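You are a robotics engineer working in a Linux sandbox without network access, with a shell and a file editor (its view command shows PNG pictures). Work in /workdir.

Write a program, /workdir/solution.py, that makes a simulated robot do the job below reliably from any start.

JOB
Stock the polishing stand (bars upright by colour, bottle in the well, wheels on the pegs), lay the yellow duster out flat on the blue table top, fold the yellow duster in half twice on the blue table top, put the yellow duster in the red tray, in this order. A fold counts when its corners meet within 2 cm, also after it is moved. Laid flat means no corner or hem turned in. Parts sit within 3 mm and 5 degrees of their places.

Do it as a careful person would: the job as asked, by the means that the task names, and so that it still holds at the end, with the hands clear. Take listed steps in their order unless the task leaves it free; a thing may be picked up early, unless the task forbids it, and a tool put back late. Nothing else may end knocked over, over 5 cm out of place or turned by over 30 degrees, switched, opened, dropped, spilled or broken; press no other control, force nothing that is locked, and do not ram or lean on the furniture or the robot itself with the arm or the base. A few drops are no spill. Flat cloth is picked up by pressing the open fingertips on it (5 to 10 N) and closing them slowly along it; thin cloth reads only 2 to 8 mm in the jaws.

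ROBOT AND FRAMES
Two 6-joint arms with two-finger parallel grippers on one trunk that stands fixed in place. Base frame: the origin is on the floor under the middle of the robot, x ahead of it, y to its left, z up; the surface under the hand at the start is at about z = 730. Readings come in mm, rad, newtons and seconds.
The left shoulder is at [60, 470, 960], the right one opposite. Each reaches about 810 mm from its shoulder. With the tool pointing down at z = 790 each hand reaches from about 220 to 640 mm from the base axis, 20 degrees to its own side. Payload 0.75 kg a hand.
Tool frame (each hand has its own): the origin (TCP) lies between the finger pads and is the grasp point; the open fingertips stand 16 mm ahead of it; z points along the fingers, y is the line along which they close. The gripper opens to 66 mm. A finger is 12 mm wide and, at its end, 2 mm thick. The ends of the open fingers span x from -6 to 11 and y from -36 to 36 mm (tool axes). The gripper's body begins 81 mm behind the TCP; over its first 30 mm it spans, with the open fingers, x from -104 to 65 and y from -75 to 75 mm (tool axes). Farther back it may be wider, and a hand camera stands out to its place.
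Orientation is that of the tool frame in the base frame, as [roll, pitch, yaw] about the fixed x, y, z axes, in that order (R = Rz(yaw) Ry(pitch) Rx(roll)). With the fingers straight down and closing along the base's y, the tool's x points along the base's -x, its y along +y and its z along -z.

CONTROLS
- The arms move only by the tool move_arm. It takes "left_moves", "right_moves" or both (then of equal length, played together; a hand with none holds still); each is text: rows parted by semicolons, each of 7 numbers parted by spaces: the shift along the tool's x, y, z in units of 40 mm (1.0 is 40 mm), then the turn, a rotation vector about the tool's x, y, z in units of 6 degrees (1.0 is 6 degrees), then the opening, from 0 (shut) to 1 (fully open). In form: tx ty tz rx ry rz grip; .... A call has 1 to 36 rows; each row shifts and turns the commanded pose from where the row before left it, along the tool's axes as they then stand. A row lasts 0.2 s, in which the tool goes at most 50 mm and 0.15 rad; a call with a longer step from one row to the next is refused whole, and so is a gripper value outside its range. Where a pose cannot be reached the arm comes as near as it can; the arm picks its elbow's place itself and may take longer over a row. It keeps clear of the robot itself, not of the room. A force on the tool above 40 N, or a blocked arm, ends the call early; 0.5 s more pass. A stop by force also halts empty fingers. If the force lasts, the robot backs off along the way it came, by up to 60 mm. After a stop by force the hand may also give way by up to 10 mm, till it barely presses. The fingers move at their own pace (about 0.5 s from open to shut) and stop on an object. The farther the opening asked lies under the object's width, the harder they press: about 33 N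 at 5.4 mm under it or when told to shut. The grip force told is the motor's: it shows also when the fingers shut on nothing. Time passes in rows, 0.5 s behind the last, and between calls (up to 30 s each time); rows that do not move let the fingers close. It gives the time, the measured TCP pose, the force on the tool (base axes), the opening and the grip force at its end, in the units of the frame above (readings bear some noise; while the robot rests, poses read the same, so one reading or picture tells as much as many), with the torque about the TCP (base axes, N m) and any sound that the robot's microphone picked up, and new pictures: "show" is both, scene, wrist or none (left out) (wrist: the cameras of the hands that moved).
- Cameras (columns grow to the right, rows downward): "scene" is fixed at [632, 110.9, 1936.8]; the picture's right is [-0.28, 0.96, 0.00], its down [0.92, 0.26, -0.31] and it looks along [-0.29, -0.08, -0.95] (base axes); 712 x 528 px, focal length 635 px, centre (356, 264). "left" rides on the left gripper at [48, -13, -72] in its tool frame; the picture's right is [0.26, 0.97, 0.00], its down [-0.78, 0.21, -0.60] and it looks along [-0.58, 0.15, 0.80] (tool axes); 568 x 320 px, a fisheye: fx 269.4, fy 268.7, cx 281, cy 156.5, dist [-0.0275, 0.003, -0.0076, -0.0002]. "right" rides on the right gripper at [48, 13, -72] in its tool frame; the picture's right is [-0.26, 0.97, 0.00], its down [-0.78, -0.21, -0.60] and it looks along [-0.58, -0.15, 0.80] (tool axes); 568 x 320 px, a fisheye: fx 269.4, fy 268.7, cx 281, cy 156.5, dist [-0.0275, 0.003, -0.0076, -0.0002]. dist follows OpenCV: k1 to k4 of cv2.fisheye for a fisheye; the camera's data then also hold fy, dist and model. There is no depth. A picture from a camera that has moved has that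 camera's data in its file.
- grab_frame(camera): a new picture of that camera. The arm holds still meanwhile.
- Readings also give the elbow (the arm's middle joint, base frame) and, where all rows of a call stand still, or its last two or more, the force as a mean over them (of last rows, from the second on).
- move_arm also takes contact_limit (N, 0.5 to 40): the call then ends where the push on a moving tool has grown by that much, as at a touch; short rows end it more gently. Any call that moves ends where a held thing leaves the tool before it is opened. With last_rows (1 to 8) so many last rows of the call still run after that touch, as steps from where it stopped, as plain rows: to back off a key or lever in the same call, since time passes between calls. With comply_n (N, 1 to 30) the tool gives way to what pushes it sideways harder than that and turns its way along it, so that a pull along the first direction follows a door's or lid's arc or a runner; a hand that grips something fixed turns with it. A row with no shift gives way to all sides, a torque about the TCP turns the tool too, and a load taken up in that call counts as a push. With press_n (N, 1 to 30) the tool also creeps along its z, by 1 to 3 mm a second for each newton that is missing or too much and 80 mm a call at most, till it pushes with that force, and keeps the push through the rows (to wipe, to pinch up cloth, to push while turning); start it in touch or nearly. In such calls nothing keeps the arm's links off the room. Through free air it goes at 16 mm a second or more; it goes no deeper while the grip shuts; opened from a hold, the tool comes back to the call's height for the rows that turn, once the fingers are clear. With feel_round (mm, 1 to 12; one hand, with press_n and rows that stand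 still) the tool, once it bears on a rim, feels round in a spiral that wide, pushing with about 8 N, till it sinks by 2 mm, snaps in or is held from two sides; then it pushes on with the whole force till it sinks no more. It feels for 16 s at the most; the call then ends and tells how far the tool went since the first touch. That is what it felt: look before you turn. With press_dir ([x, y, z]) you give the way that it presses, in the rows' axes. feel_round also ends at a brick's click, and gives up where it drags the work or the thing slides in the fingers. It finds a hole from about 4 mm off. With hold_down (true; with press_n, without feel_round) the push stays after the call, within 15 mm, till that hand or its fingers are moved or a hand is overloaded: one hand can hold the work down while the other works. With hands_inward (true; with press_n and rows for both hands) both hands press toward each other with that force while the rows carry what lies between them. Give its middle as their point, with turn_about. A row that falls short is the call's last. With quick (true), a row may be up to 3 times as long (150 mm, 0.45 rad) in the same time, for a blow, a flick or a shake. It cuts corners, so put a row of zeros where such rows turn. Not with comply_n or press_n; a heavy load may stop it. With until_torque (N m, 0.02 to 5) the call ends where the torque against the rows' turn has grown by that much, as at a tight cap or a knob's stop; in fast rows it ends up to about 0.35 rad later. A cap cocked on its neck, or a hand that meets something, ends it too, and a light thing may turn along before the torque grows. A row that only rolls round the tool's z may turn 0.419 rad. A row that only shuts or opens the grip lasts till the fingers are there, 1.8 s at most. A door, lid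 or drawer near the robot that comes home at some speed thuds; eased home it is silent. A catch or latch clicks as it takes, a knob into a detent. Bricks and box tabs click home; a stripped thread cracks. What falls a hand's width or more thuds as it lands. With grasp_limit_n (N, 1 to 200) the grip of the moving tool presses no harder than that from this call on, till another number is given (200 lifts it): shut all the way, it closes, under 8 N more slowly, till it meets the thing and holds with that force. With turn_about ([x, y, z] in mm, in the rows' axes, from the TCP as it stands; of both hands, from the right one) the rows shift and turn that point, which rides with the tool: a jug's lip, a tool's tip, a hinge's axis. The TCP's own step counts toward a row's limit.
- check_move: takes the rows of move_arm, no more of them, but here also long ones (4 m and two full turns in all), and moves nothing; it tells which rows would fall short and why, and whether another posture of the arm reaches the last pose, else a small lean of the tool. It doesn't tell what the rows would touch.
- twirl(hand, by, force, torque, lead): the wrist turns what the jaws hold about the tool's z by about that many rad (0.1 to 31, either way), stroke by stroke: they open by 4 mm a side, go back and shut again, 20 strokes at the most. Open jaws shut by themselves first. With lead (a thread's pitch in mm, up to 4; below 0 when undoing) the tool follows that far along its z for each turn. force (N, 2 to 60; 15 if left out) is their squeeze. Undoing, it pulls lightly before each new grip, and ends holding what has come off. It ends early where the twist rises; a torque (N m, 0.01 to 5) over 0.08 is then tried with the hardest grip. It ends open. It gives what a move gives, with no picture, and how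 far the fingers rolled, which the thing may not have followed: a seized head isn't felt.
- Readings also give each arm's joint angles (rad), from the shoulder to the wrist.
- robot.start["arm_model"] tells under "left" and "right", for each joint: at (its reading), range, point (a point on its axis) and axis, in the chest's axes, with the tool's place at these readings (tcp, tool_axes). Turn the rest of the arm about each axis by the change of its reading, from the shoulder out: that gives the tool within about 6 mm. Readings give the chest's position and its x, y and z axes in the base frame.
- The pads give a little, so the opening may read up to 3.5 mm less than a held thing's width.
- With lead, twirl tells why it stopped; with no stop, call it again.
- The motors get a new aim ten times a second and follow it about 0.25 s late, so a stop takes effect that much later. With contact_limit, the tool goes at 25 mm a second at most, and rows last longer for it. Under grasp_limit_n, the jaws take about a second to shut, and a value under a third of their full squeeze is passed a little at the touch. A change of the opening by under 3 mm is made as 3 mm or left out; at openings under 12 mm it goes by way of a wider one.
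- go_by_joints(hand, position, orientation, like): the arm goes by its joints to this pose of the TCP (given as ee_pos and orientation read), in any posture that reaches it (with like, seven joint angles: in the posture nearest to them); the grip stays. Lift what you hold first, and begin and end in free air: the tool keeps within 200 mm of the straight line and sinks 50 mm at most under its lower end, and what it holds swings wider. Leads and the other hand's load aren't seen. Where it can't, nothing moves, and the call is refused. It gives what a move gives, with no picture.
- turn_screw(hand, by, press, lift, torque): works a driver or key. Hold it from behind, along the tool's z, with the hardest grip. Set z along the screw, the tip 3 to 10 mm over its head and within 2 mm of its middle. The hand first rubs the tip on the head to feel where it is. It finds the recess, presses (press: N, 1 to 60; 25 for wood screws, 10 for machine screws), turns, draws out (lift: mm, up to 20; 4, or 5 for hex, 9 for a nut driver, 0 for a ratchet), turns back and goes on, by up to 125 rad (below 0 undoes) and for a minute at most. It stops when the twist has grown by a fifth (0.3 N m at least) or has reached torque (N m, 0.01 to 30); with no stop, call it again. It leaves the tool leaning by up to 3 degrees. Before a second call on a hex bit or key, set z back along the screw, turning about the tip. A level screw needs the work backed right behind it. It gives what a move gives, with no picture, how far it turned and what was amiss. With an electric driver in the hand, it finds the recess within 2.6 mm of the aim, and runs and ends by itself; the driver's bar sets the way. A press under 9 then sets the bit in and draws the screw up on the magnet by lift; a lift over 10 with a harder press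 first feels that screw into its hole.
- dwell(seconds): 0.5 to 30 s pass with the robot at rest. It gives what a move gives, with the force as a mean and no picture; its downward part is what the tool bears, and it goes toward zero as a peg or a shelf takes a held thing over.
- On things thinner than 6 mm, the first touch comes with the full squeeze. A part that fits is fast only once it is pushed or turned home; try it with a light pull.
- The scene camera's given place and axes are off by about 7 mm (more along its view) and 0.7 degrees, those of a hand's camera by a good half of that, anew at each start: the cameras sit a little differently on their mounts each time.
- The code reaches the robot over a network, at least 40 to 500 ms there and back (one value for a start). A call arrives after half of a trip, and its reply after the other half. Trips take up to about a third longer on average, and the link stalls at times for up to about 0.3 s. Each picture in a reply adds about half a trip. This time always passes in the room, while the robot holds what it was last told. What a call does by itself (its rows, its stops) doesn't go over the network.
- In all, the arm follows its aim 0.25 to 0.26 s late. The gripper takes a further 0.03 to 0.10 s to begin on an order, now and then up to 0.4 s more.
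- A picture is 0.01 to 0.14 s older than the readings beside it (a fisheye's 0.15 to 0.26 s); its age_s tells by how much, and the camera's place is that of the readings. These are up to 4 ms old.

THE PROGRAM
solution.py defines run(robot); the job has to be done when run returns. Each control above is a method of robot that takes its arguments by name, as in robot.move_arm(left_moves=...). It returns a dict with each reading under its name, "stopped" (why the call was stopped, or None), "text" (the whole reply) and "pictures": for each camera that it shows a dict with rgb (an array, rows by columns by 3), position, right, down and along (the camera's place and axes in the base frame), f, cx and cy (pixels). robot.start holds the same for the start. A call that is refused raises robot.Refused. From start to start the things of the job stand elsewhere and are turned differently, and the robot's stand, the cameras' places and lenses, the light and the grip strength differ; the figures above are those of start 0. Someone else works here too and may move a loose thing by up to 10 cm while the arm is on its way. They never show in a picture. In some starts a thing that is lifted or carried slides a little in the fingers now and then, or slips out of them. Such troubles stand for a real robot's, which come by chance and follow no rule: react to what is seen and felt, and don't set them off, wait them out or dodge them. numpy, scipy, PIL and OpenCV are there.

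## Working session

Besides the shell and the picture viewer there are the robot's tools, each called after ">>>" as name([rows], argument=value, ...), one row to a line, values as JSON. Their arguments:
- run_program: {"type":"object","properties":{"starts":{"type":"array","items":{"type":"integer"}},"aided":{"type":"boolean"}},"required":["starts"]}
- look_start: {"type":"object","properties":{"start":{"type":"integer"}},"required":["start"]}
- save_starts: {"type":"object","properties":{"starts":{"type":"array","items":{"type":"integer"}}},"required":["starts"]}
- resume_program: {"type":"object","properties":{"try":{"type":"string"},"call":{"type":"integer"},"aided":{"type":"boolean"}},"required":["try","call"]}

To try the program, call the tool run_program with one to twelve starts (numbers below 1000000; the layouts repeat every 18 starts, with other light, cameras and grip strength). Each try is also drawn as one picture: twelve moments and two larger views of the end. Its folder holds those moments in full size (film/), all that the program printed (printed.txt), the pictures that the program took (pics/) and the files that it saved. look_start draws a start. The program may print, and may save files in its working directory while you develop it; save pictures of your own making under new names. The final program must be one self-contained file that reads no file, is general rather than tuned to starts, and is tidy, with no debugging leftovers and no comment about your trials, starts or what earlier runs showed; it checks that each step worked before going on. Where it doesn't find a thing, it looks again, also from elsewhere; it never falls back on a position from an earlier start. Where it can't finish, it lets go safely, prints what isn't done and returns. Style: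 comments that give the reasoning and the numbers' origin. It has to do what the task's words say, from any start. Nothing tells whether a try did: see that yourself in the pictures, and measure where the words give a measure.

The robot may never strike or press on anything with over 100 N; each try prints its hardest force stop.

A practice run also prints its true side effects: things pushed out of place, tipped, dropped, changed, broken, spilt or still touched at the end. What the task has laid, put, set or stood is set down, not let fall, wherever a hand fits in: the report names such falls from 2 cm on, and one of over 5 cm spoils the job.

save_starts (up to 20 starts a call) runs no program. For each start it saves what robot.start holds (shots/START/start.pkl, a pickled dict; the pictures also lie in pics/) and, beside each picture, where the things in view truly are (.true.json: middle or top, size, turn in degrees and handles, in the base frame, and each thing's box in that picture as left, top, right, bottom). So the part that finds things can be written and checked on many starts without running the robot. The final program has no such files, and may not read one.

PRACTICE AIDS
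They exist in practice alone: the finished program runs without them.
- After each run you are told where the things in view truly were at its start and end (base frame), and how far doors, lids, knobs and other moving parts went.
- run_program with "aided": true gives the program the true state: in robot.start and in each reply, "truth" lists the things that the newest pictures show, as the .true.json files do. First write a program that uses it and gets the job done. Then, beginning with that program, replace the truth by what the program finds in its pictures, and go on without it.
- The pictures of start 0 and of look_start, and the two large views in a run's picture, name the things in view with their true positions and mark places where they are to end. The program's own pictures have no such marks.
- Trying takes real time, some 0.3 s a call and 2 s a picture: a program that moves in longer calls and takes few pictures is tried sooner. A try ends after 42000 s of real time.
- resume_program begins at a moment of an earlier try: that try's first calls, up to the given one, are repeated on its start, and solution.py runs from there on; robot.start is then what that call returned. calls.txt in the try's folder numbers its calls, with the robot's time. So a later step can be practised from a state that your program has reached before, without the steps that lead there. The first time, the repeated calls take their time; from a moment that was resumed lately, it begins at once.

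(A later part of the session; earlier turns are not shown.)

```bash
cd /workdir && cat dev/folds.py && cat dev/main_k5.py 2>/dev/null; ls dev
```

```text
def rel(w, tag):
    w.release(); cloth = w.duster(); report(w, tag, cloth); return cloth
def G(**k): globals().update(k)
def side_look(w, cloth, arm=None, sx=1, sy=1):
    """low views of the corner stack"""
    arm = arm or w.left
    m, ahead, size = cloth.frame(); corner = m + sx * size[0] / 2 * ahead + sy * size[1] / 2 * left_of(ahead)
    for yaw, lean, back, h in ((-135, -10, -10, 50),):
        way = rot_z(yaw * DEG)[:2, 0]
        pose = tips_at(at(corner - back * way, h), angle_of(way), lean * DEG)
        gap = w.obstacles().clearance(pose(hand_points(66)))
        note('side', yaw, lean, arm.room(pose), gap)
        if arm.room(pose) > 0.02 and gap > 5:
            w.fly(arm, pose, opening=66); w.look(arm)
    w.go(arm, hovering(arm.pose, FLIGHT)); w.park()
def f1b(w, cloth, gap=30., sweep=60., yaw=-8*DEG):
    middle, ahead, _ = cloth.frame()
    corners = cloth.quad()
    right, left = (corners[np.argsort(side * corners @ left_of(ahead))[:2]].mean(0) for side in (1, -1))
    across = unit(left - right)
    centre, width = cloth.chord((left + right) / 2, across, 24)
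    pair = w.best_pair(*(w.pinch_options(arm, centre + side * (width / 2 - 8) * across, across, (0,), SPINE_SPAN)
                            for arm, side in zip(w.arms, (1, -1))))
    apart = w.pinch_both(*pair[1:], SPINE_SPAN, together=True) + 4 + np.clip(0.7 * (SIDE - width), 0, 6)
    hang, end = HALF - SPINE_SPAN / 2 + 3, np.array([PLATFORM_X + 110, 7 + np.clip(90, w.lane[0] + HALF + 30, w.lane[1] - HALF - gap)]); X = rot_z(yaw)[:2, 0]
    start = end + (hang + sweep) * X
    lay = [(hang + sweep - 12, hang + 2), (hang, 0.86 * hang), (0.72 * hang, 0.72 * hang), (0.45 * hang, 0.56 * hang),
           (0.2 * hang, 0.32 * hang), (3, 22), (0, 9)]
    w.carry_both([at(middle, 0.6 * hang), at(middle, hang + 25), at(start, hang + 25)], apart, 15, yaw=yaw)
    w.carry_both([at(end + step * X, height) for step, height in lay], apart, 14, yaw=yaw)
    w.let_go(*w.arms)
    return rel(w, 'f1b')
def pitched(w, arm, stations, heading, lean, way, speed=13, opening=None):
    """stations: x, y, height, pitch (deg, hand leading along way)"""
    sign = -np.sign(cross(rot_z(heading)[:2, 0], way))
    rows = paced([(*tips(arm), 1.5 * w.pitch, w.lean), *((x, y, TABLE_Z + h, 1.5 * p, min(lean, 5 * DEG)) for x, y, h, p in stations)], speed)[1:]; w.lean = min(lean, 5 * DEG)
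    path = [tips_at(r[:3], heading, r[4], sign * r[3] / 1.5 * DEG) for r in rows]
    columns, body = w.obstacles(), hand_points(opening or 8)
    note('path room', min(arm.room(p) for p in path), 'gap', min(columns.clearance(p(body)) for p in path), 'low', min(p(HAND_BODY)[:, 2].min() for p in path) - TABLE_Z)
    w.pitch = stations[-1][3]
    return w.play({arm: path}, None if opening is None else {arm: opening})
def f2p(w, cloth, span=60., aside=5., tab=50., top=60., land=35., low=18., spy=True, rel_mode='comb', tag='f2p'):
    arm, (middle, ahead, size) = w.left, cloth.frame()
    end, out = cloth.end(-left_of(ahead), size[0], middle, 90)
    far, way = cloth.end(left_of(ahead), size[0], middle, 90)
    edge = cloth.nearest(end - aside * ahead)
    w.straddle(arm, edge, -out, span, 2.4)
    heading = heading_of(arm.pose); lean = np.arcsin(arm.pose.R[:2, 2] @ rot_z(heading)[:2, 0]); w.pitch = 0.; w.lean = lean
    start = tips(arm)[:2]; goal = far - aside * ahead - tab * way; run = goal - start
    note('tab', SIDE - (far - start) @ way, 'run', run, 'heading', heading / DEG, 'lean', lean / DEG)
    if spy: w.look(arm); cloth_truth(w, 'held!')
    S = lambda *rows: [(*(start + part * run), h, p) for part, h, p in rows]
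    pitched(w, arm, S((0.06, 29, 0.15 * top), (0.25, 78, 0.6 * top), (0.45, 95, top)), heading, lean, way)
    if spy: w.look(arm); cloth_truth(w, 'apex!')
    pitched(w, arm, S((0.6, 90, top), (0.78, 67, top), (0.95, 38, (top + land) / 2), (1, low, land)), heading, lean, way)
    if spy: w.look(arm); cloth_truth(w, 'down!')
    # the lower (front) finger stays
    here = arm.pose; up = here.R[:, 1] * np.sign(here.R[2, 1])
    w.play({arm: [here.moved(up * k / 2) for k in (13, 22)]}, {arm: [13, 22]})
    if spy: w.look(arm); cloth_truth(w, 'open!')
    here = arm.pose
    if rel_mode == 'comb':
        w.go(arm, here.moved(np.r_[30 * way, 6]), here.moved(np.r_[50 * way, 25]), speed=10)
    w.go(arm, hovering(arm.pose, FLIGHT), speed=15)
    return rel(w, tag)
def t5(w, cloth, mode, span=52., thick=4., aside=0., spy=False, rim=False):
    arm, (middle, ahead, size) = w.left, cloth.frame()
    out = {'A': -left_of(ahead), 'B': left_of(ahead), 'C': -ahead}[mode]
    edge, out = cloth.end(out, 146, middle, 60)
    w.straddle(arm, cloth.nearest(edge + aside * left_of(out)), -out, span, thick)
    if spy: w.look(arm); cloth_truth(w, 'held!')
    ways = [s * w.tray.R[:2, k] for s in (1, -1) for k in (0, 1)]; way = max(ways, key=lambda v: v @ out)
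    here = tips(arm)[:2]; tab = max(30., size.mean() / 2 - (here - middle) @ out)
    end, heading = w.tray.p[:2] + (80 - tab) * way + aside * left_of(way), heading_of(arm.pose) + wrap(angle_of(way) - angle_of(out))
    note('tab', tab); hang = 146 - tab + 8
    if mode == 'B':
        w.carry(arm, [at(here, 45), at(here + 30 * out, 65), at(end - 50 * way, 60), at(end - 10 * way, 35), at(end, 20)], heading, 12)
    else:
        start = end - (hang + (110 if rim else 18)) * way
        w.carry(arm, [at(here - 20 * out, 55), at(here - 60 * out, hang + 20), at(here - 60 * out, hang + 50), at(start, hang + 50)], heading, 15)
        if spy: w.look(arm); cloth_truth(w, 'hang!')
        lay = [(hang + 12, hang + 8), (hang - 10, 0.86 * hang), (0.68 * hang, 0.72 * hang), (0.45 * hang, 0.56 * hang), (0.2 * hang, 0.32 * hang + 4), (0, 18)]
        if rim: lay = [(hang + 90, hang + 15), (hang + 20, 0.85 * hang), (50, 60), (10, 33), (0, 18)]
        w.carry(arm, [at(end - step * way, height + 3) for step, height in lay], heading, 12)
    w.press(arm, PRESS, 10)
    if spy: w.look(arm); cloth_truth(w, 'down!')
    pin, level, widths = tips(arm) - np.r_[arm.width / 2 * way, 0], arm.pose.R, np.linspace(13, span - 7, 8)
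    w.stroke(arm, [w.pinning(pin, level, way, width, 0.0) for width in widths], widths, PRESS)
    w.go(arm, hovering(arm.pose, FLIGHT), speed=15)
    w.release(); cloth = w.duster(11); report(w, 't5' + mode, cloth); return cloth

def peek(w, tag):
    if hasattr(w, 'rig'):
        w.rig.snap(); print('  ', tag, w.rig.s.corners().astype(int).tolist()); return
    w.look(); cloth_truth(w, tag)
def lay_points(end, way, hang, low=9):
    lay = [(hang + 48, hang + 2), (hang, 0.86 * hang), (0.72 * hang, 0.72 * hang), (0.45 * hang, 0.56 * hang), (0.2 * hang, 0.32 * hang), (3, 22), (0, low)]
    return [at(end + step * way, height) for step, height in lay]
def f2c(w, cloth, h=45, part=0.5, z=7, lean1=35, pitch=0, span=46, side=1, look=True):
    middle, ahead, size = cloth.frame(); along = left_of(ahead); a, b = w.right, w.left
    centre, depth = cloth.chord(middle, ahead, 24)
    C = cloth.chord(centre - (depth / 2 - 25) * ahead, along, 12)[0] - 17 * ahead
    heading = angle_of(ahead) + np.pi
    w.pinch(a, tips_at(at(C, 0), heading, -10 * DEG), span)
    w.go(a, tips_at(at(C, h), heading, -lean1 * DEG), speed=10)
    peek(w, 'lifted')
    spot = C + (part * depth - 8) * ahead
    pose = tips_at(at(spot, z), angle_of(ahead), 0); note('gap', hands_gaps([pose], [a.pose]), a.room(a.pose), b.room(pose))
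    w.fly(b, hovering(pose, 110), opening=66)
    if look: w.look(b)
    w.go(b, pose, speed=15); w.settle({b: pose})
    widths = closing(66, 7); w.hold_still({b: widths}, len(widths), grasp_limit_n=200); note('held', b.width, tips(b))
    peek(w, 'caught')
    w.hold_still({a: 30}, 2); w.go(a, a.pose.backed(45), speed=15); w.park(a)
    hang = HALF - 25; way = -side * along; start = tips(b)[:2]; end = middle - 73 * way
    w.carry(b, [at(start, hang + 35), at(end + (hang + 60) * way, hang + 30)], angle_of(ahead), 15)
    peek(w, 'hang')
    w.carry(b, lay_points(end, way, hang, 12), angle_of(ahead), 14)
    w.let_go(b)
def f2d(w, cloth, inset=20, lean0=20, span=46, lays=({},), off=0.):
    """one hand at the spine's middle"""
    middle, ahead, size = cloth.frame(); along = left_of(ahead); a = w.left
    centre, depth = cloth.chord(middle, ahead, 24)
    C = cloth.chord(centre - (depth / 2 - 25) * ahead, along, 12)[0] - (25 - inset) * ahead + off * along
    heading = angle_of(ahead); state = [lean0, 0]
    w.pinch(a, tips_at(at(C, 0), heading, lean0 * DEG), span)
    def move(stations, speed):
        rows = paced([(*tips(a), *state), *stations], speed)[1:]; path = [tips_at(r[:3], heading, r[3] * DEG, r[4] * DEG) for r in rows]; state[:] = rows[-1][3:]
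        if min(a.room(p) for p in path) < 0: note('path', min(a.room(p) for p in path))
        w.bear({a: path})
    def lay(tip=45, side=1, pitch=0, sweep=60, low=10, first=False, back=0, speed=14, hung=True):
        way = side * along; end = middle + 85 * way; L = lean0 - tip
        hang = (HALF - 20) * np.cos(tip * DEG) + (HALF - inset) * np.sin(tip * DEG)
        if first: move([(*at(C + 10 * ahead, 80), lean0 - 0.2 * tip, 0)], 14); peek(w, 'lifted')
        move([(*at(middle, hang + 30), L, 0), (*at(end - (hang + sweep) * way, hang + 25), L, 0)], 14)
        if hung: peek(w, 'hang')
        move([(*p, L + q * back, -side * q * pitch) for p, q in zip(lay_points(end, -way, hang, low), (0, .3, .6, .9, 1, 1, 1))], speed); peek(w, 'down')
    for k, params in enumerate(lays): lay(first=k == 0, **params)
    w.let_go(a)
def f1c(w, cloth, pitch=0, speed=14, sweep=60, drop=0.86, x=330, quick=False, pre=0, high=25, low=9):
    middle, ahead, _ = cloth.frame(); corners = cloth.quad()
    right, left = (corners[np.argsort(side * corners @ left_of(ahead))[:2]].mean(0) for side in (1, -1))
    across = unit(left - right); centre, width = cloth.chord((left + right) / 2, across, 24)
    pair = w.best_pair(*(w.pinch_options(arm, centre + side * (width / 2 - 8) * across, across, (0,), SPINE_SPAN) for arm, side in zip(w.arms, (1, -1))))
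    apart = w.pinch_both(*pair[1:], SPINE_SPAN, together=True) + 4 + np.clip(0.7 * (SIDE - width), 0, 6)
    hang, y = 131., centre[1]
    def hands(rows): return {arm: [tips_at(at((r[0], y + side * apart / 2), r[1]), -side * np.pi / 2, 10 * DEG, side * r[2] * DEG) for r in rows] for arm, side in zip(w.arms, (1, -1))}
    far = x + hang + sweep
    w.bear(hands(paced([(centre[0], 0, 0), (centre[0], hang + high, pitch), (far - pre, hang + high, pitch)], 15)[1:]))
    lay = [(far - pre, hang + high), (far, hang + high), (x + hang, drop * hang), (x + 0.72 * hang, 0.84 * drop * hang), (x + 0.45 * hang, 0.65 * drop * hang), (x + 0.2 * hang, 0.32 * hang), (x + 3, 22), (x, low)]
    w.bear(hands(paced([(*p, pitch) for p in lay], speed)[1:]))
    w.let_go(*w.arms)
def glide(w, arm, stations, speed=14, hold=True):
    """stations: x, y, height, heading, lean, pitch (degrees; pitch > 0 puts the body to the ridge's left)"""
    h, p, l = Rotation.from_matrix(arm.pose.R @ DOWN).as_euler('ZXY') / DEG
    rows = paced([(*(tips(arm) - (0, 0, TABLE_Z)), h, -l, -p), *stations], speed)[1:]
    path = [tips_at(at(r, r[2]), r[3] * DEG, r[4] * DEG, -r[5] * DEG) for r in rows]
    room = min(arm.room(p) for p in path); cols = w.obstacles(); gap = min(cols.clearance(p(hand_points(max(8, arm.width)))) for p in path)
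    if room < 0.02 or gap < 5: note('path', room, gap)
    w.bear({arm: path}) if hold else w.play({arm: path})
def f2e(w, cloth, inset=22, lean0=20, lean=-8, span=46, off=0., pitch=38, sweep=70, low=10, speed=18, yaw=15, last=None):
    middle, ahead, size = cloth.frame(); along = left_of(ahead); a = w.left
    centre, depth = cloth.chord(middle, ahead, 24)
    C = cloth.chord(centre - (depth / 2 - 25) * ahead, along, 12)[0] - (25 - inset) * ahead + off * along
    h = angle_of(ahead) / DEG
    w.pinch(a, tips_at(at(C, 0), h * DEG, lean0 * DEG), span)
    tip = np.arctan2(73 - inset, 73 - 20) * 0.5 + 0.5 * (lean0 - lean) * DEG
    hang = (HALF - 18) * np.cos(tip) + (HALF - inset) * np.sin(tip); way = rot_z(yaw * DEG)[:2, 1]
    end = np.array([w.tray.p[0] - 30, w.lane[1] - 85]); over = C + 45 * ahead
    glide(w, a, [(*(C + 10 * ahead), 80, h, lean0 - 6, 0), (*over, hang + 25, h, lean, 10)]); peek(w, 'hang')
    lay = [(hang + sweep, hang + 22), (hang, .82 * hang), (0.72 * hang, 0.68 * hang), (0.45 * hang, 0.52 * hang), (0.2 * hang, 0.29 * hang), (5, 22), (0, low)]
    glide(w, a, [(*(over - 40 * way), hang + 25, h, lean, pitch)] + [(*(end - s * way), z, yaw, lean, pitch + 12 * (z > 0.8 * hang)) for s, z in lay], speed); peek(w, 'down')
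    if last is not None: glide(w, a, [(*end, low, yaw, lean, last)])
    unhand(w, a, way)
def unhand(w, a, way):
    upper, widths = a.pose.R[:, 1] * -np.sign(a.pose.R[:2, 1] @ way), np.array([13.0, 22.0])
    w.play({a: [a.pose.moved(upper * width / 2) for width in widths]}, {a: widths})
    w.go(a, a.pose.moved(np.r_[36 * way, 8]), a.pose.moved(np.r_[50 * way, 40]), speed=12); w.go(a, hovering(a.pose, FLIGHT), speed=20)
def t6(w, cloth, inset=22, deep=22, pitch=38, lean=-8, high=70, z=4.5, turn=0):
    middle, ahead, size = cloth.frame(); out = left_of(ahead); a = w.left; h = angle_of(ahead) / DEG
    spot = middle - (size[0] / 2 - inset) * ahead + (size[1] / 2 - deep) * out
    shut = tips_at(at(spot, z), h * DEG, lean * DEG, -pitch * DEG); upper = shut.R[:, 1] * np.sign(shut.R[2, 1]); pose = shut.moved(upper * 20)
    before = pose.moved(np.r_[(deep + 10) * out, 0]); note('scoop', a.room(before), w.obstacles().clearance(before(hand_points(40))))
    w.fly(a, before.raised(60), opening=40); w.go(a, before.raised(4), speed=15); w.settle({a: before}); note('at', a.pose.p - before.p, a.force); w.look(a)
    w.go(a, pose, speed=6); note('at', a.pose.p - pose.p, a.force); w.look(a)
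    widths = closing(40, 7); w.play({a: [shut.moved(upper * max(width, 6) / 2) for width in widths]}, {a: widths}); note('held', a.width); w.check_hold(a)
    R = w.tray.R[:2, :2]; end = w.tray.p[:2] + R @ (inset - HALF / 2, HALF / 2 - deep + 10); th = angle_of(R[:, 0]) / DEG + turn; way = rot_z(th * DEG)[:2, 1]
    glide(w, a, [(*(spot + 12 * out), 40, h, lean, pitch), (*(end - 170 * way), high, th, lean, 30), (*(end - 70 * way), high, th, lean, 28)]); peek(w, 'over')
    glide(w, a, [(*(end - 15 * way), 36, th, lean, 28), (*end, 15, th, lean, 25)])
    w.let_go(a)
def f2r(w, cloth, inset=22, lean0=0, back=15, lift=55, z1=25, z2=22, span=46, off=0., pitch=38, sweep=70, low=10, speed=18, yaw=0, part=0.5, last=None, hang=118, look=False):
    middle, ahead, size = cloth.frame(); along = left_of(ahead); a = w.left
    centre, depth = cloth.chord(middle, ahead, 24)
    C = cloth.chord(centre - (depth / 2 - 25) * ahead, along, 12)[0] - (25 - inset) * ahead + off * along
    h = angle_of(ahead) / DEG; M = C + (part * depth - inset) * ahead
    w.pinch(a, tips_at(at(C, 0), h * DEG, lean0 * DEG), span)
    glide(w, a, [(*C, lift, h, lean0 + back, 0), (*C, z1, h, lean0 + back * 0.5, 0)], 12); peek(w, 'ruck')
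    w.hold_still({a: [30, 66]}, 2); glide(w, a, [(*M, z1, h, 0, 0), (*M, z2, h, 0, 0)], 12, False)
    if look: w.look(a)
    peek(w, 'free')
    widths = closing(66, 7); w.hold_still({a: widths}, len(widths), grasp_limit_n=200); note('held', a.width, tips(a)); w.check_hold(a)
    lay2(w, a, h, hang, pitch, sweep, low, speed, yaw, last)
def lay2(w, a, h, hang, pitch=38, sweep=70, low=10, speed=18, yaw=0, last=None, lean=-3):
    M = tips(a)[:2]; way = rot_z(yaw * DEG)[:2, 1]; end = np.array([M[0] + 10, w.lane[1] - 95])
    glide(w, a, [(*M, hang + 30, h, 0, 0)]); peek(w, 'hang')
    lay = [(hang + sweep, hang + 25), (hang, .82 * hang), (0.72 * hang, 0.68 * hang), (0.45 * hang, 0.52 * hang), (0.2 * hang, 0.29 * hang), (5, 22), (0, low)]
    glide(w, a, [(*(end - s * way), z, yaw, lean, pitch) for s, z in lay], speed); peek(w, 'down')
    if last is not None: glide(w, a, [(*end, low, yaw, lean, last)])
    unhand(w, a, way)

def scoop(w, cloth, inset=73, deep=22, pitch=38, lean=-8, z=4.5, gape=40):
    middle, ahead, size = cloth.frame(); out = left_of(ahead); a = w.left; h = angle_of(ahead) / DEG
    spot = middle - (size[0] / 2 - inset) * ahead + (size[1] / 2 - deep) * out
    shut = tips_at(at(spot, z), h * DEG, lean * DEG, -pitch * DEG); upper = shut.R[:, 1] * np.sign(shut.R[2, 1]); pose = shut.moved(upper * gape / 2)
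    before = pose.moved(np.r_[(deep + 10) * out, 0]); note('scoop', a.room(before), w.obstacles().clearance(before(hand_points(gape))))
    w.fly(a, before.raised(60), opening=gape); w.go(a, before.raised(4), speed=15); w.settle({a: before})
    w.go(a, pose, speed=6)
    widths = closing(gape, 7); w.play({a: [shut.moved(upper * max(width, 6) / 2) for width in widths]}, {a: widths}); note('held', a.width); w.check_hold(a)
    return h
def relay(w, cloth, hang=135, **k):
    h = scoop(w, cloth, **k); lay2(w, w.left, h, hang)
def survey(w, cloth, tag=''):
    middle, ahead, size = cloth.frame(); a = w.left; ns = []
    for k, (x, y) in enumerate(((10, 10), (10, -25), (10, -60))):
        pose = tips_at(at(middle + x * ahead + y * left_of(ahead), 85), angle_of(ahead), -5 * DEG)
        w.fly(a, pose, opening=66) if not k else w.go(a, pose)
        ns.append(w.look(a).number)
    note('SURVEY', tag, ns)
def dabs(w, cloth, spots=((-36, -55), (12, -55)), span=24, force=4):
    middle, ahead, size = cloth.frame(); a = w.left
    for k, (x, y) in enumerate(spots):
        pose = tips_at(at(middle + x * ahead + y * left_of(ahead), 0), angle_of(ahead) - np.pi / 2)
        w.fly(a, pose.raised(45), opening=span) if not k else w.go(a, pose.raised(45))
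        w.go(a, pose.raised(14), speed=10); w.press(a, force, 9); note('dab', tips(a)[2] - 730, a.force)
        w.go(a, pose.raised(45), speed=15)
def f2s(w, cloth, inset=12, back=15, lift=85, pull=0, z1=35, z2=11, again=0, part=0.5, hang=124, pitch=38, sweep=70, speed=18, **k):
    middle, ahead, size = cloth.frame(); along = left_of(ahead); a = w.left
    centre, depth = cloth.chord(middle, ahead, 24)
    C = cloth.chord(centre - (depth / 2 - 25) * ahead, along, 12)[0] - (25 - inset) * ahead
    h = angle_of(ahead) / DEG; M = C + (part * depth - inset + pull * 0.5) * ahead; widths = closing(66, 7)
    w.pinch(a, tips_at(at(C, 0), h * DEG, 0), 46)
    glide(w, a, [(*(C + pull * ahead), lift, h, back, 0), (*(C + pull * 0.5 * ahead), z1, h, back * 0.3, 0)], 12); peek(w, 'ruck')
    w.hold_still({a: [30, 66]}, 2); glide(w, a, [(*M, z1, h, 0, 0), (*M, z2, h, 0, 0)], 12, False)
    w.hold_still({a: widths}, len(widths), grasp_limit_n=200); note('held', a.width, tips(a)); w.check_hold(a)
    if again:
        glide(w, a, [(*M, again, h, 0, 0), (*M, 28, h, 0, 0)], 12); w.hold_still({a: [30, 66]}, 2); glide(w, a, [(*M, z2, h, 0, 0)], 12, False); peek(w, 'again')
        w.hold_still({a: widths}, len(widths), grasp_limit_n=200); note('held', a.width, tips(a)); w.check_hold(a)
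    lay2(w, a, h, hang, pitch, sweep, 10, speed, **k)
def run(robot):
    w = restore(Folder, robot, resumed(robot))
    try:
        job = queued(); cloth = rel(w, 'start')
        exec(job, globals(), dict(w=w, c=cloth))
    except Exception:
        note(traceback.format_exc())
__pycache__
ba0.py
cam0.py
chain.py
debug.py
dry.py
emod.py
exp.py
fing.py
fk.sh
fl.sh
folds.py
folds_old.py
hang.pkl
hm.py
kin0.py
lg.py
lib.py
loss.py
main_c1.py
main_c2.py
main_cal.py
main_d1.py
main_d2.py
main_d3.py
main_d4.py
main_e1.py
main_e2.py
main_e3.py
main_e4.py
main_f1.py
main_fr.py
main_g.py
main_g1.py
main_g2.py
main_g3.py
main_g4.py
main_h.py
main_h1.py
main_h2.py
main_h3.py
main_k1.py
main_k2.py
main_k3.py
main_k4.py
main_k5.py
main_p1.py
main_p2.py
main_p3.py
main_s1.py
main_w1.py
o.sh
o1.txt
o2.txt
off.py
pin.py
queue.txt
raw.py
rect.py
rect2.py
replay.py
resume.txt
see.sh
seq.py
sfit.pkl
sfit.py
sv.py
t1.py
t10.py
t11.py
t12.py
t13.py
t14.py
t15.py
t16.py
t17.py
t18.py
t19.py
t2.py
t20.py
t21.py
t22.py
t23.py
t24.py
t25.py
t26.py
t27.py
t28.py
t29.py
t3.py
t30.py
t31.py
t32.py
t33.py
t34.py
t35.py
t36.py
t4.py
t40.py
t41.py
t42.py
t43.py
t44.py
t45.py
t46.py
t47.py
t48.py
t5.py
t50.py
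t51.py
t52.py
t6.py
t60.py
t61.py
t7.py
t8.py
t9.py
traymove.py
tri.py
tstat.py
tv.py
```

```bash
cd /workdir && cat src/00_head.py src/10_arm.py src/45_room.py
```

```text
"""Stock the polishing stand, spread the duster, fold it twice and put it in the tray.

Lengths are mm, angles rad, poses in the base frame unless a name says otherwise.
"""
import copy
import itertools

import cv2
import numpy as np
from scipy.ndimage import gaussian_filter1d, map_coordinates
from scipy.optimize import least_squares
from scipy.spatial.transform import Rotation

TABLE_Z = 730.0
TABLE_HALF = np.array([240.0, 500.0])
PLATFORM_X, PLATFORM_Z = 182.0, 836.0   # front edge and top of the slab that carries the arms
TIP = 16.0                              # the fingertips stand this far ahead of the TCP
FULL_OPEN = 66.0
UP = np.array([0.0, 0.0, 1.0])
DOWN = np.diag([-1.0, 1.0, -1.0])       # fingers down, closing along y, hand camera on the robot's side
DEG = np.pi / 180


class Failed(Exception):
    """A step could not be done."""


def rot_z(angle):
    c, s = np.cos(angle), np.sin(angle)
    return np.array([[c, -s, 0.0], [s, c, 0.0], [0.0, 0.0, 1.0]])


def rot_y(angle):
    c, s = np.cos(angle), np.sin(angle)
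    return np.array([[c, 0.0, s], [0.0, 1.0, 0.0], [-s, 0.0, c]])


def rot(vector):
    return cv2.Rodrigues(np.asarray(vector, float))[0]


def rotvec(matrix):
    return Rotation.from_matrix(matrix).as_rotvec()


def wrap(angle, period=2 * np.pi):
    return (angle + period / 2) % period - period / 2


def unit(vector):
    return vector / (np.linalg.norm(vector, axis=-1, keepdims=True) + 1e-12)


def norm(vector):
    return np.linalg.norm(vector, axis=-1)


def at(xy, height):
    """The point that lies `height` over the table at xy."""
    return np.array([xy[0], xy[1], TABLE_Z + height])


def hand_turn(yaw, lean=0.0):
    """Tool axes with the jaws level: `lean` swings the fingers from straight down toward heading `yaw`."""
    return rot_z(yaw) @ rot_y(-lean) @ DOWN


class Pose:
    """A rigid placement; `a * b` chains two, `a(points)` carries points into the outer frame."""

    def __init__(self, p=(0.0, 0.0, 0.0), R=np.eye(3)):
        self.p, self.R = np.array(p, float), np.array(R, float)

    def __mul__(self, other):
        return Pose(self(other.p), self.R @ other.R)

    def __call__(self, points):
        return np.asarray(points, float) @ self.R.T + self.p

    def inv(self):
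        return Pose(-self.R.T @ self.p, self.R.T)

    def moved(self, shift, turn=(0.0, 0.0, 0.0)):
        """Shifted, and turned about its own origin, along the outer axes."""
        return Pose(self.p + shift, rot(turn) @ self.R)

    def raised(self, height):
        return Pose(self.p + height * UP, self.R)

    def backed(self, distance):
        """Drawn back along its own z."""
        return Pose(self.p - distance * self.R[:, 2], self.R)

    def toward(self, other, part):
        return self.moved(part * (other.p - self.p), part * rotvec(other.R @ self.R.T))

    @property
    def yaw(self):
        return np.arctan2(self.R[1, 0], self.R[0, 0])


def on_table(x, y, yaw=0.0):
    return Pose((x, y, TABLE_Z), rot_z(yaw))
# ---------------------------------------------------------------- arms

ROW_MM, ROW_RAD = 48.0, 0.145           # just under what a row may do


class Arm:
    """One arm. Its joint angles are taken in the right arm's sense and always with the elbow up."""

    def __init__(self, name, start):
        self.name = name
        model = start["arm_model"][name]
        points, chest = np.array(model["point"]), np.array([0.0, 0.0, start["chest position"][2]])
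        upper = points[3] - points[1]
        self.shoulder = points[1] + chest
        self.upper, self.fore = norm(upper), norm(points[5] - points[3])
        self.hand = norm(np.array(model["tcp"]) - points[5])
        self.crook = np.arctan2(norm(upper[:2]), upper[2]) - model["at"][1]
        ranges = np.delete(np.array(model["range"]), 2, axis=0)
        # Stay off the joints' ends, off the stretched elbow and off the straight wrist.
        self.low = np.maximum(ranges[:, 0] + 0.08, [-9, -9, self.crook + 0.27, -2.0, 0.2, -9])
        self.high = np.minimum(ranges[:, 1] - 0.06, [9, 9, 2.75, 2.0, 9, 9])
        self.offset = np.zeros(6)       # true joint angles less their readings, found by calibration
        self.side = np.zeros(6)         # the way each joint last moved, -1 to 1
        self.slack = np.zeros(3)        # how far the aim lies inside what the hand presses on
        self.aim_R = DOWN.copy()        # rows are given in the commanded axes; they start straight down
        self.opening = FULL_OPEN
        self.read(start)

    def read(self, reply):
        turn = Rotation.from_euler("xyz", reply[self.name + "_orientation"]).as_matrix()
        self.read_pose = Pose(reply[self.name + "_ee_pos"], turn)
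        self.read_q = self.solve(self.read_pose)
        self.width = reply[self.name + "_width"]
        self.force = np.array(reply[self.name + "_contact_force"])

    @property
    def q(self):
        return self.read_q + self.offset

    @property
    def pose(self):
        return self.forward(self.q)

    def joints_at(self, q):
        """Elbow and wrist."""
        heading = rot_z(q[0])
        elbow = self.shoulder + heading @ rot_y(q[1] + self.crook)[:, 2] * self.upper
        return elbow, elbow + heading @ rot_y(q[1] + q[2])[:, 2] * self.fore

    def forward(self, q):
        R = rot_z(q[0]) @ rot_y(q[1] + q[2]) @ rot_z(q[3]) @ rot_y(q[4]) @ rot_z(q[5])
        return Pose(self.joints_at(q)[1] + self.hand * R[:, 2], R)

    def solve(self, pose):
        """Joint angles for a tool pose; beyond its reach the arm comes out stretched."""
        w = pose.p - self.hand * pose.R[:, 2] - self.shoulder
        cos_bend = (w @ w - self.upper ** 2 - self.fore ** 2) / (2 * self.upper * self.fore)
        bend = np.arccos(np.clip(cos_bend, -1, 1))
        slope = np.arctan2(np.hypot(w[0], w[1]), w[2])
        slope -= np.arctan2(self.fore * np.sin(bend), self.upper + self.fore * np.cos(bend))
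        heading = np.arctan2(w[1], w[0])
        M = (rot_z(heading) @ rot_y(slope + bend)).T @ pose.R
        return np.array([heading, slope - self.crook, bend + self.crook, np.arctan2(M[1, 2], M[0, 2]),
                         np.arccos(np.clip(M[2, 2], -1, 1)), np.arctan2(M[2, 1], -M[2, 0])])

    def room(self, pose):
        """How far the joint nearest to its limit stays off it; below zero the pose is out of reach."""
        q = self.solve(pose)
        return min((q - self.low).min(), (self.high - q).min())

    def play(self, q):
        """How far friction leaves each joint behind its aim: half the gap between the step responses
        in the two directions. It grows with the load, so at the shoulder with the wrist's reach."""
        reach = norm((self.joints_at(q)[1] - self.shoulder)[:2])
        return np.array([2.2, 2.5 + 0.028 * reach, 4.0, 2.0, 2.0, 1.0]) * 1e-3

    def aims(self, path):
        """Poses to command so that the true hand runs through `path`, friction allowed for."""
        last, side = self.q, self.side.copy()
        poses, sides = [self.forward(self.read_q + self.play(last) * side).moved(self.slack)], [side]
        for pose in path:
            q = np.clip(self.solve(pose), self.low - 0.05, self.high + 0.05)
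            side = np.clip(side + (q - last) / 1e-3, -1, 1)     # a step of 2 mrad counts as a reversal
            poses.append(self.forward(q - self.offset + self.play(q) * side))
            sides.append(side)
            last = q
        return poses, sides

    def swing(self, goal, here=None, speed=34.0):
        """A path through free air: the TCP on a straight line, the wrist unwinding as its joints must."""
        here = here or self.pose
        q0, q1 = self.solve(here), self.solve(goal)

        def along(part):
            by_joints = self.forward(q0 + part * (q1 - q0))
            return Pose(here.p + part * (goal.p - here.p), by_joints.R)

        steps = [along(part) for part in np.linspace(0, 1, 9)]
        if min(self.room(pose) for pose in steps[1:-1]) < min(0.0, self.room(here)):
            def along(part):
                return self.forward(q0 + part * (q1 - q0))
            steps = [along(part) for part in np.linspace(0, 1, 9)]
        return [along(part) for part in eased(rows_needed(steps, speed))]


def rows_needed(poses, speed):
    pairs = list(zip(poses, poses[1:]))
    return max(sum(norm(b.p - a.p) for a, b in pairs) / speed,
               sum(norm(rotvec(b.R @ a.R.T)) for a, b in pairs) / 0.11)


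def eased(rows):
    """Fractions of a way that takes `rows` rows at full speed, with a soft start and stop."""
    count = int(np.ceil(rows + (1.5 if rows > 1 else 0.5)))
    index = np.arange(count) + 0.5
    pace = np.minimum(1.0, np.minimum(index, count - index) / 1.5)
    return np.cumsum(pace) / pace.sum()


def line(start, goal, speed=30.0):
    """A straight path, `speed` mm a row at the most."""
    return [start.toward(goal, part) for part in eased(rows_needed([start, goal], speed))]


def through(poses, speed=30.0):
    return [pose for a, b in zip(poses, poses[1:]) for pose in line(a, b, speed)]


class Mover:
    """Plays paths of true tool poses on the robot."""

    def __init__(self, robot):
        self.robot = robot
        self.left, self.right = Arm("left", robot.start), Arm("right", robot.start)
        self.arms = (self.left, self.right)

    def other(self, arm):
        return self.left if arm is self.right else self.right

    def play(self, paths, openings=None, pressing=False, **options):
        """Run {arm: poses}. `openings` gives an arm one width, or one for each pose.

        With `pressing` the path ends against something. Returns why the robot stopped, or None.
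        """
        count = max(len(path) for path in paths.values())
        tracks = {}
        for arm, path in paths.items():
            widths = list(np.atleast_1d((openings or {}).get(arm, arm.opening)))
            widths += widths[-1:] * (count - len(widths))
            tracks[arm] = (*arm.aims(list(path) + [path[-1]] * (count - len(path))), widths)
        rows = {arm: [] for arm in paths}
        for i in range(count):
            pieces = max(max(norm(aims[i + 1].p - aims[i].p) / ROW_MM,
                             norm(rotvec(aims[i + 1].R @ aims[i].R.T)) / ROW_RAD)
                         for aims, _, _ in tracks.values())
            pieces = int(pieces / (3 if options.get("quick") else 1)) + 1
            for arm, (aims, sides, widths) in tracks.items():
                step = ((aims[i + 1].p - aims[i].p) / pieces, rotvec(aims[i + 1].R @ aims[i].R.T) / pieces)
                rows[arm] += [(*step, widths[i], sides[i + 1])] * pieces
        stopped = None
        for first in range(0, len(next(iter(rows.values()))), 36):
            stopped = self.send({arm: rows[arm][first:first + 36] for arm in paths}, options)
            if stopped:
                break
        for arm, path in paths.items():
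            short = path[-1].p[2] - arm.pose.p[2]
            arm.slack = min(0.0, short) * UP if pressing and not stopped else np.zeros(3)
        return stopped

    def send(self, rows, options):
        texts, turns = {}, {}
        for arm, steps in rows.items():
            R, lines, turns[arm] = arm.aim_R, [], []
            for shift, turn, width, _ in steps:
                numbers = [*(R.T @ shift / 40), *(R.T @ turn / (6 * DEG)), np.clip(width / FULL_OPEN, 0, 1)]
                lines.append(" ".join("%.5f" % number for number in numbers))
                R = rot(turn) @ R
                turns[arm].append(R)
            texts[arm.name + "_moves"] = ";".join(lines)
        reply = self.robot.move_arm(**texts, **options)
        for arm in self.arms:
            arm.read(reply)
        for arm, steps in rows.items():
            done = -1
            if reply["stopped"]:
                words = reply["stopped"].replace(":", " ").replace(",", " ").split()
                numbers = [int(b) for a, b in zip(words, words[1:]) if a == "row" and b.isdigit()]
                done = min(numbers[0], len(steps)) - 1 if numbers else -1
            arm.aim_R, arm.opening, arm.side = turns[arm][done], steps[done][2], steps[done][3]
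            if norm(rotvec(arm.aim_R @ arm.read_pose.R.T)) > 5 * DEG:
                arm.aim_R = arm.read_pose.R     # the robot has taken its aim back to where it stands
        return reply["stopped"]

    def go(self, arm, *goals, speed=30.0, opening=None, **options):
        """Straight lines through the goals."""
        openings = None if opening is None else {arm: opening}
        return self.play({arm: through([arm.pose, *goals], speed)}, openings, **options)

    def hold_still(self, openings, rows=1, **options):
        """Rows without motion, in which the fingers go to {arm: width, or one width for each row}."""
        steps = {arm: [(np.zeros(3), np.zeros(3), width, arm.side) for width in np.resize(widths, rows)]
                 for arm, widths in openings.items()}
        return self.send(steps, options)

    def press(self, arm, force, way):
        """Creep straight down, by about `way` mm, till the hand pushes with `force`."""
        rows = min(36, int(max(0.0, way) / 3.2) + 4)        # through the air it creeps 16 mm a second
        self.play({arm: [arm.pose.raised(-1.5)] * rows}, pressing=True,
                  press_n=force, press_dir=list(arm.aim_R.T @ -UP))

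    def settle(self, goals, within=1.2, tries=3):
        """Correct what friction has left between the hands and their goals."""
        for _ in range(tries):
            off = {arm: [goal] for arm, goal in goals.items()
                   if norm((arm.pose.p - goal.p) * [1, 1, 0.5]) > within}
            if not off:
                return
            self.play(off)
# ---------------------------------------------------------------- keeping the hand clear

TIP_X = 3.4                             # the middle of the fingertips along the tool's x
FLIGHT = 105.0                          # over the table; the tallest thing, the bottle in its well, is 86


def spaced(*ranges):
    return np.array(list(itertools.product(*(np.linspace(a, b, int((b - a) / 14) + 2) if b > a else [a]
                                             for a, b in ranges))))


# The gripper's body as described, and a box round the camera.
HAND_BODY = np.vstack([spaced((-104, 65), (-75, 75), (-81, -81)), spaced((30, 72), (-34, 34), (-61, -61)),
                       spaced((72, 72), (-34, 34), (-110, -75)), spaced((65, 65), (-75, 75), (-125, -95)),
                       spaced((-104, -104), (-40, 40), (-125, -95)), spaced((45, 45), (-40, 40), (-200, -140))])


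def hand_points(width):
    """Points on the hand in the tool frame. The fingers widen and thicken from their tips on."""
    fingers = [(x, side * (width / 2 + out), TIP - up) for up in range(0, 76, 6) for side in (-1, 1)
               for x in (-1.4 - 0.19 * up, 8.2 + 0.15 * up) for out in (0.0, 2 + 0.6 * up)]
    return np.vstack([fingers, HAND_BODY])


class Columns:
    """Obstacles as upright columns: (pose, half sizes, rounding, top over the table) each."""

    def __init__(self, columns):
        self.middles = np.array([pose.p[:2] for pose, *_ in columns])
        self.turns = np.exp(-1j * np.array([pose.yaw for pose, *_ in columns]))
        self.halves, self.radii, self.tops = (np.array([column[k] for column in columns], float) for k in (1, 2, 3))

    def clearance(self, points):
        local = ((points[:, None, :2] - self.middles) @ (1, 1j)) * self.turns
        dx, dy = np.abs(local.real) - self.halves[:, 0], np.abs(local.imag) - self.halves[:, 1]
        aside = np.hypot(dx.clip(0), dy.clip(0)) + np.maximum(dx, dy).clip(None, 0) - self.radii
        over = points[:, 2:] - TABLE_Z - self.tops
        return (np.hypot(aside.clip(0), over.clip(0)) + np.maximum(aside, over).clip(None, 0)).min()


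class Pilot(Finder):
    """Moves the hands between the things."""

    def obstacles(self, but=None):
        stand = self.stand
        columns = [(on_table(PLATFORM_X - 500, 0), (500, 590), 0, PLATFORM_Z - TABLE_Z),
                   (self.table * Pose((TABLE_HALF[0] + 470, 0, 0)), (500, 2000), 0, 2000),    # the wall's rails
                   (stand * Pose((np.mean(RACK[:2]), np.mean(RACK[2:]), 0)),
                    (np.ptp(RACK[:2]) / 2, np.ptp(RACK[2:]) / 2), 0, RACK_TOP),
                   (stand * Pose((*WELL, 0)), (0, 0), WELL_RADIUS, RACK_TOP)]
        columns += [(stand * Pose((*peg, 0)), (0, 0), 5, PEG_TOP) for peg in PEGS]
        columns += [(self.tray * Pose(R=rot_z(k * np.pi / 2)) * Pose((TRAY_HALF - 3, 0, 0)), (3, TRAY_HALF), 0, TRAY_RIM)
                    for k in range(4)]
        for part in self.loose + self.seated:
            if part is but:
                continue
            top = part.points[:, 2].max() - TABLE_Z
            if part.upright and part.kind != "bar":
                columns.append((part.pose, (0, 0), SHAPES[part.kind][:, 0].max(), top))
            else:
                (x, y), size, angle = cv2.minAreaRect(part.points[:, :2].astype(np.float32))
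                columns.append((on_table(x, y, angle * DEG), np.divide(size, 2), 0, top))
        return Columns(columns)

    def fly(self, arm, goal, load=np.zeros((0, 3)), opening=None, but=None):
        """Swing to a goal, by the lowest arc that keeps the hand and its load (tool frame) clear."""
        columns, here = self.obstacles(but), arm.pose
        points = np.vstack([hand_points(max(arm.width, opening or 0)), load])
        enough = min(15.0, columns.clearance(here(points)) - 3, columns.clearance(goal(points)) - 3)
        ways = []
        for height in (0, FLIGHT + 10, FLIGHT + 50, FLIGHT + 100):
            a, b = (pose.raised(max(0.0, TABLE_Z + height - pose(points)[:, 2].min())) for pose in (here, goal))
            path = (line(here, a) if a.p[2] > here.p[2] else []) + arm.swing(b, a)
            path += line(b, goal) if b.p[2] > goal.p[2] else []
            ways.append((min(columns.clearance(pose(points)) for pose in path), path))
            if ways[-1][0] > enough:
                break
        return self.play({arm: max(ways, key=lambda way: way[0])[1]}, None if opening is None else {arm: opening})
```

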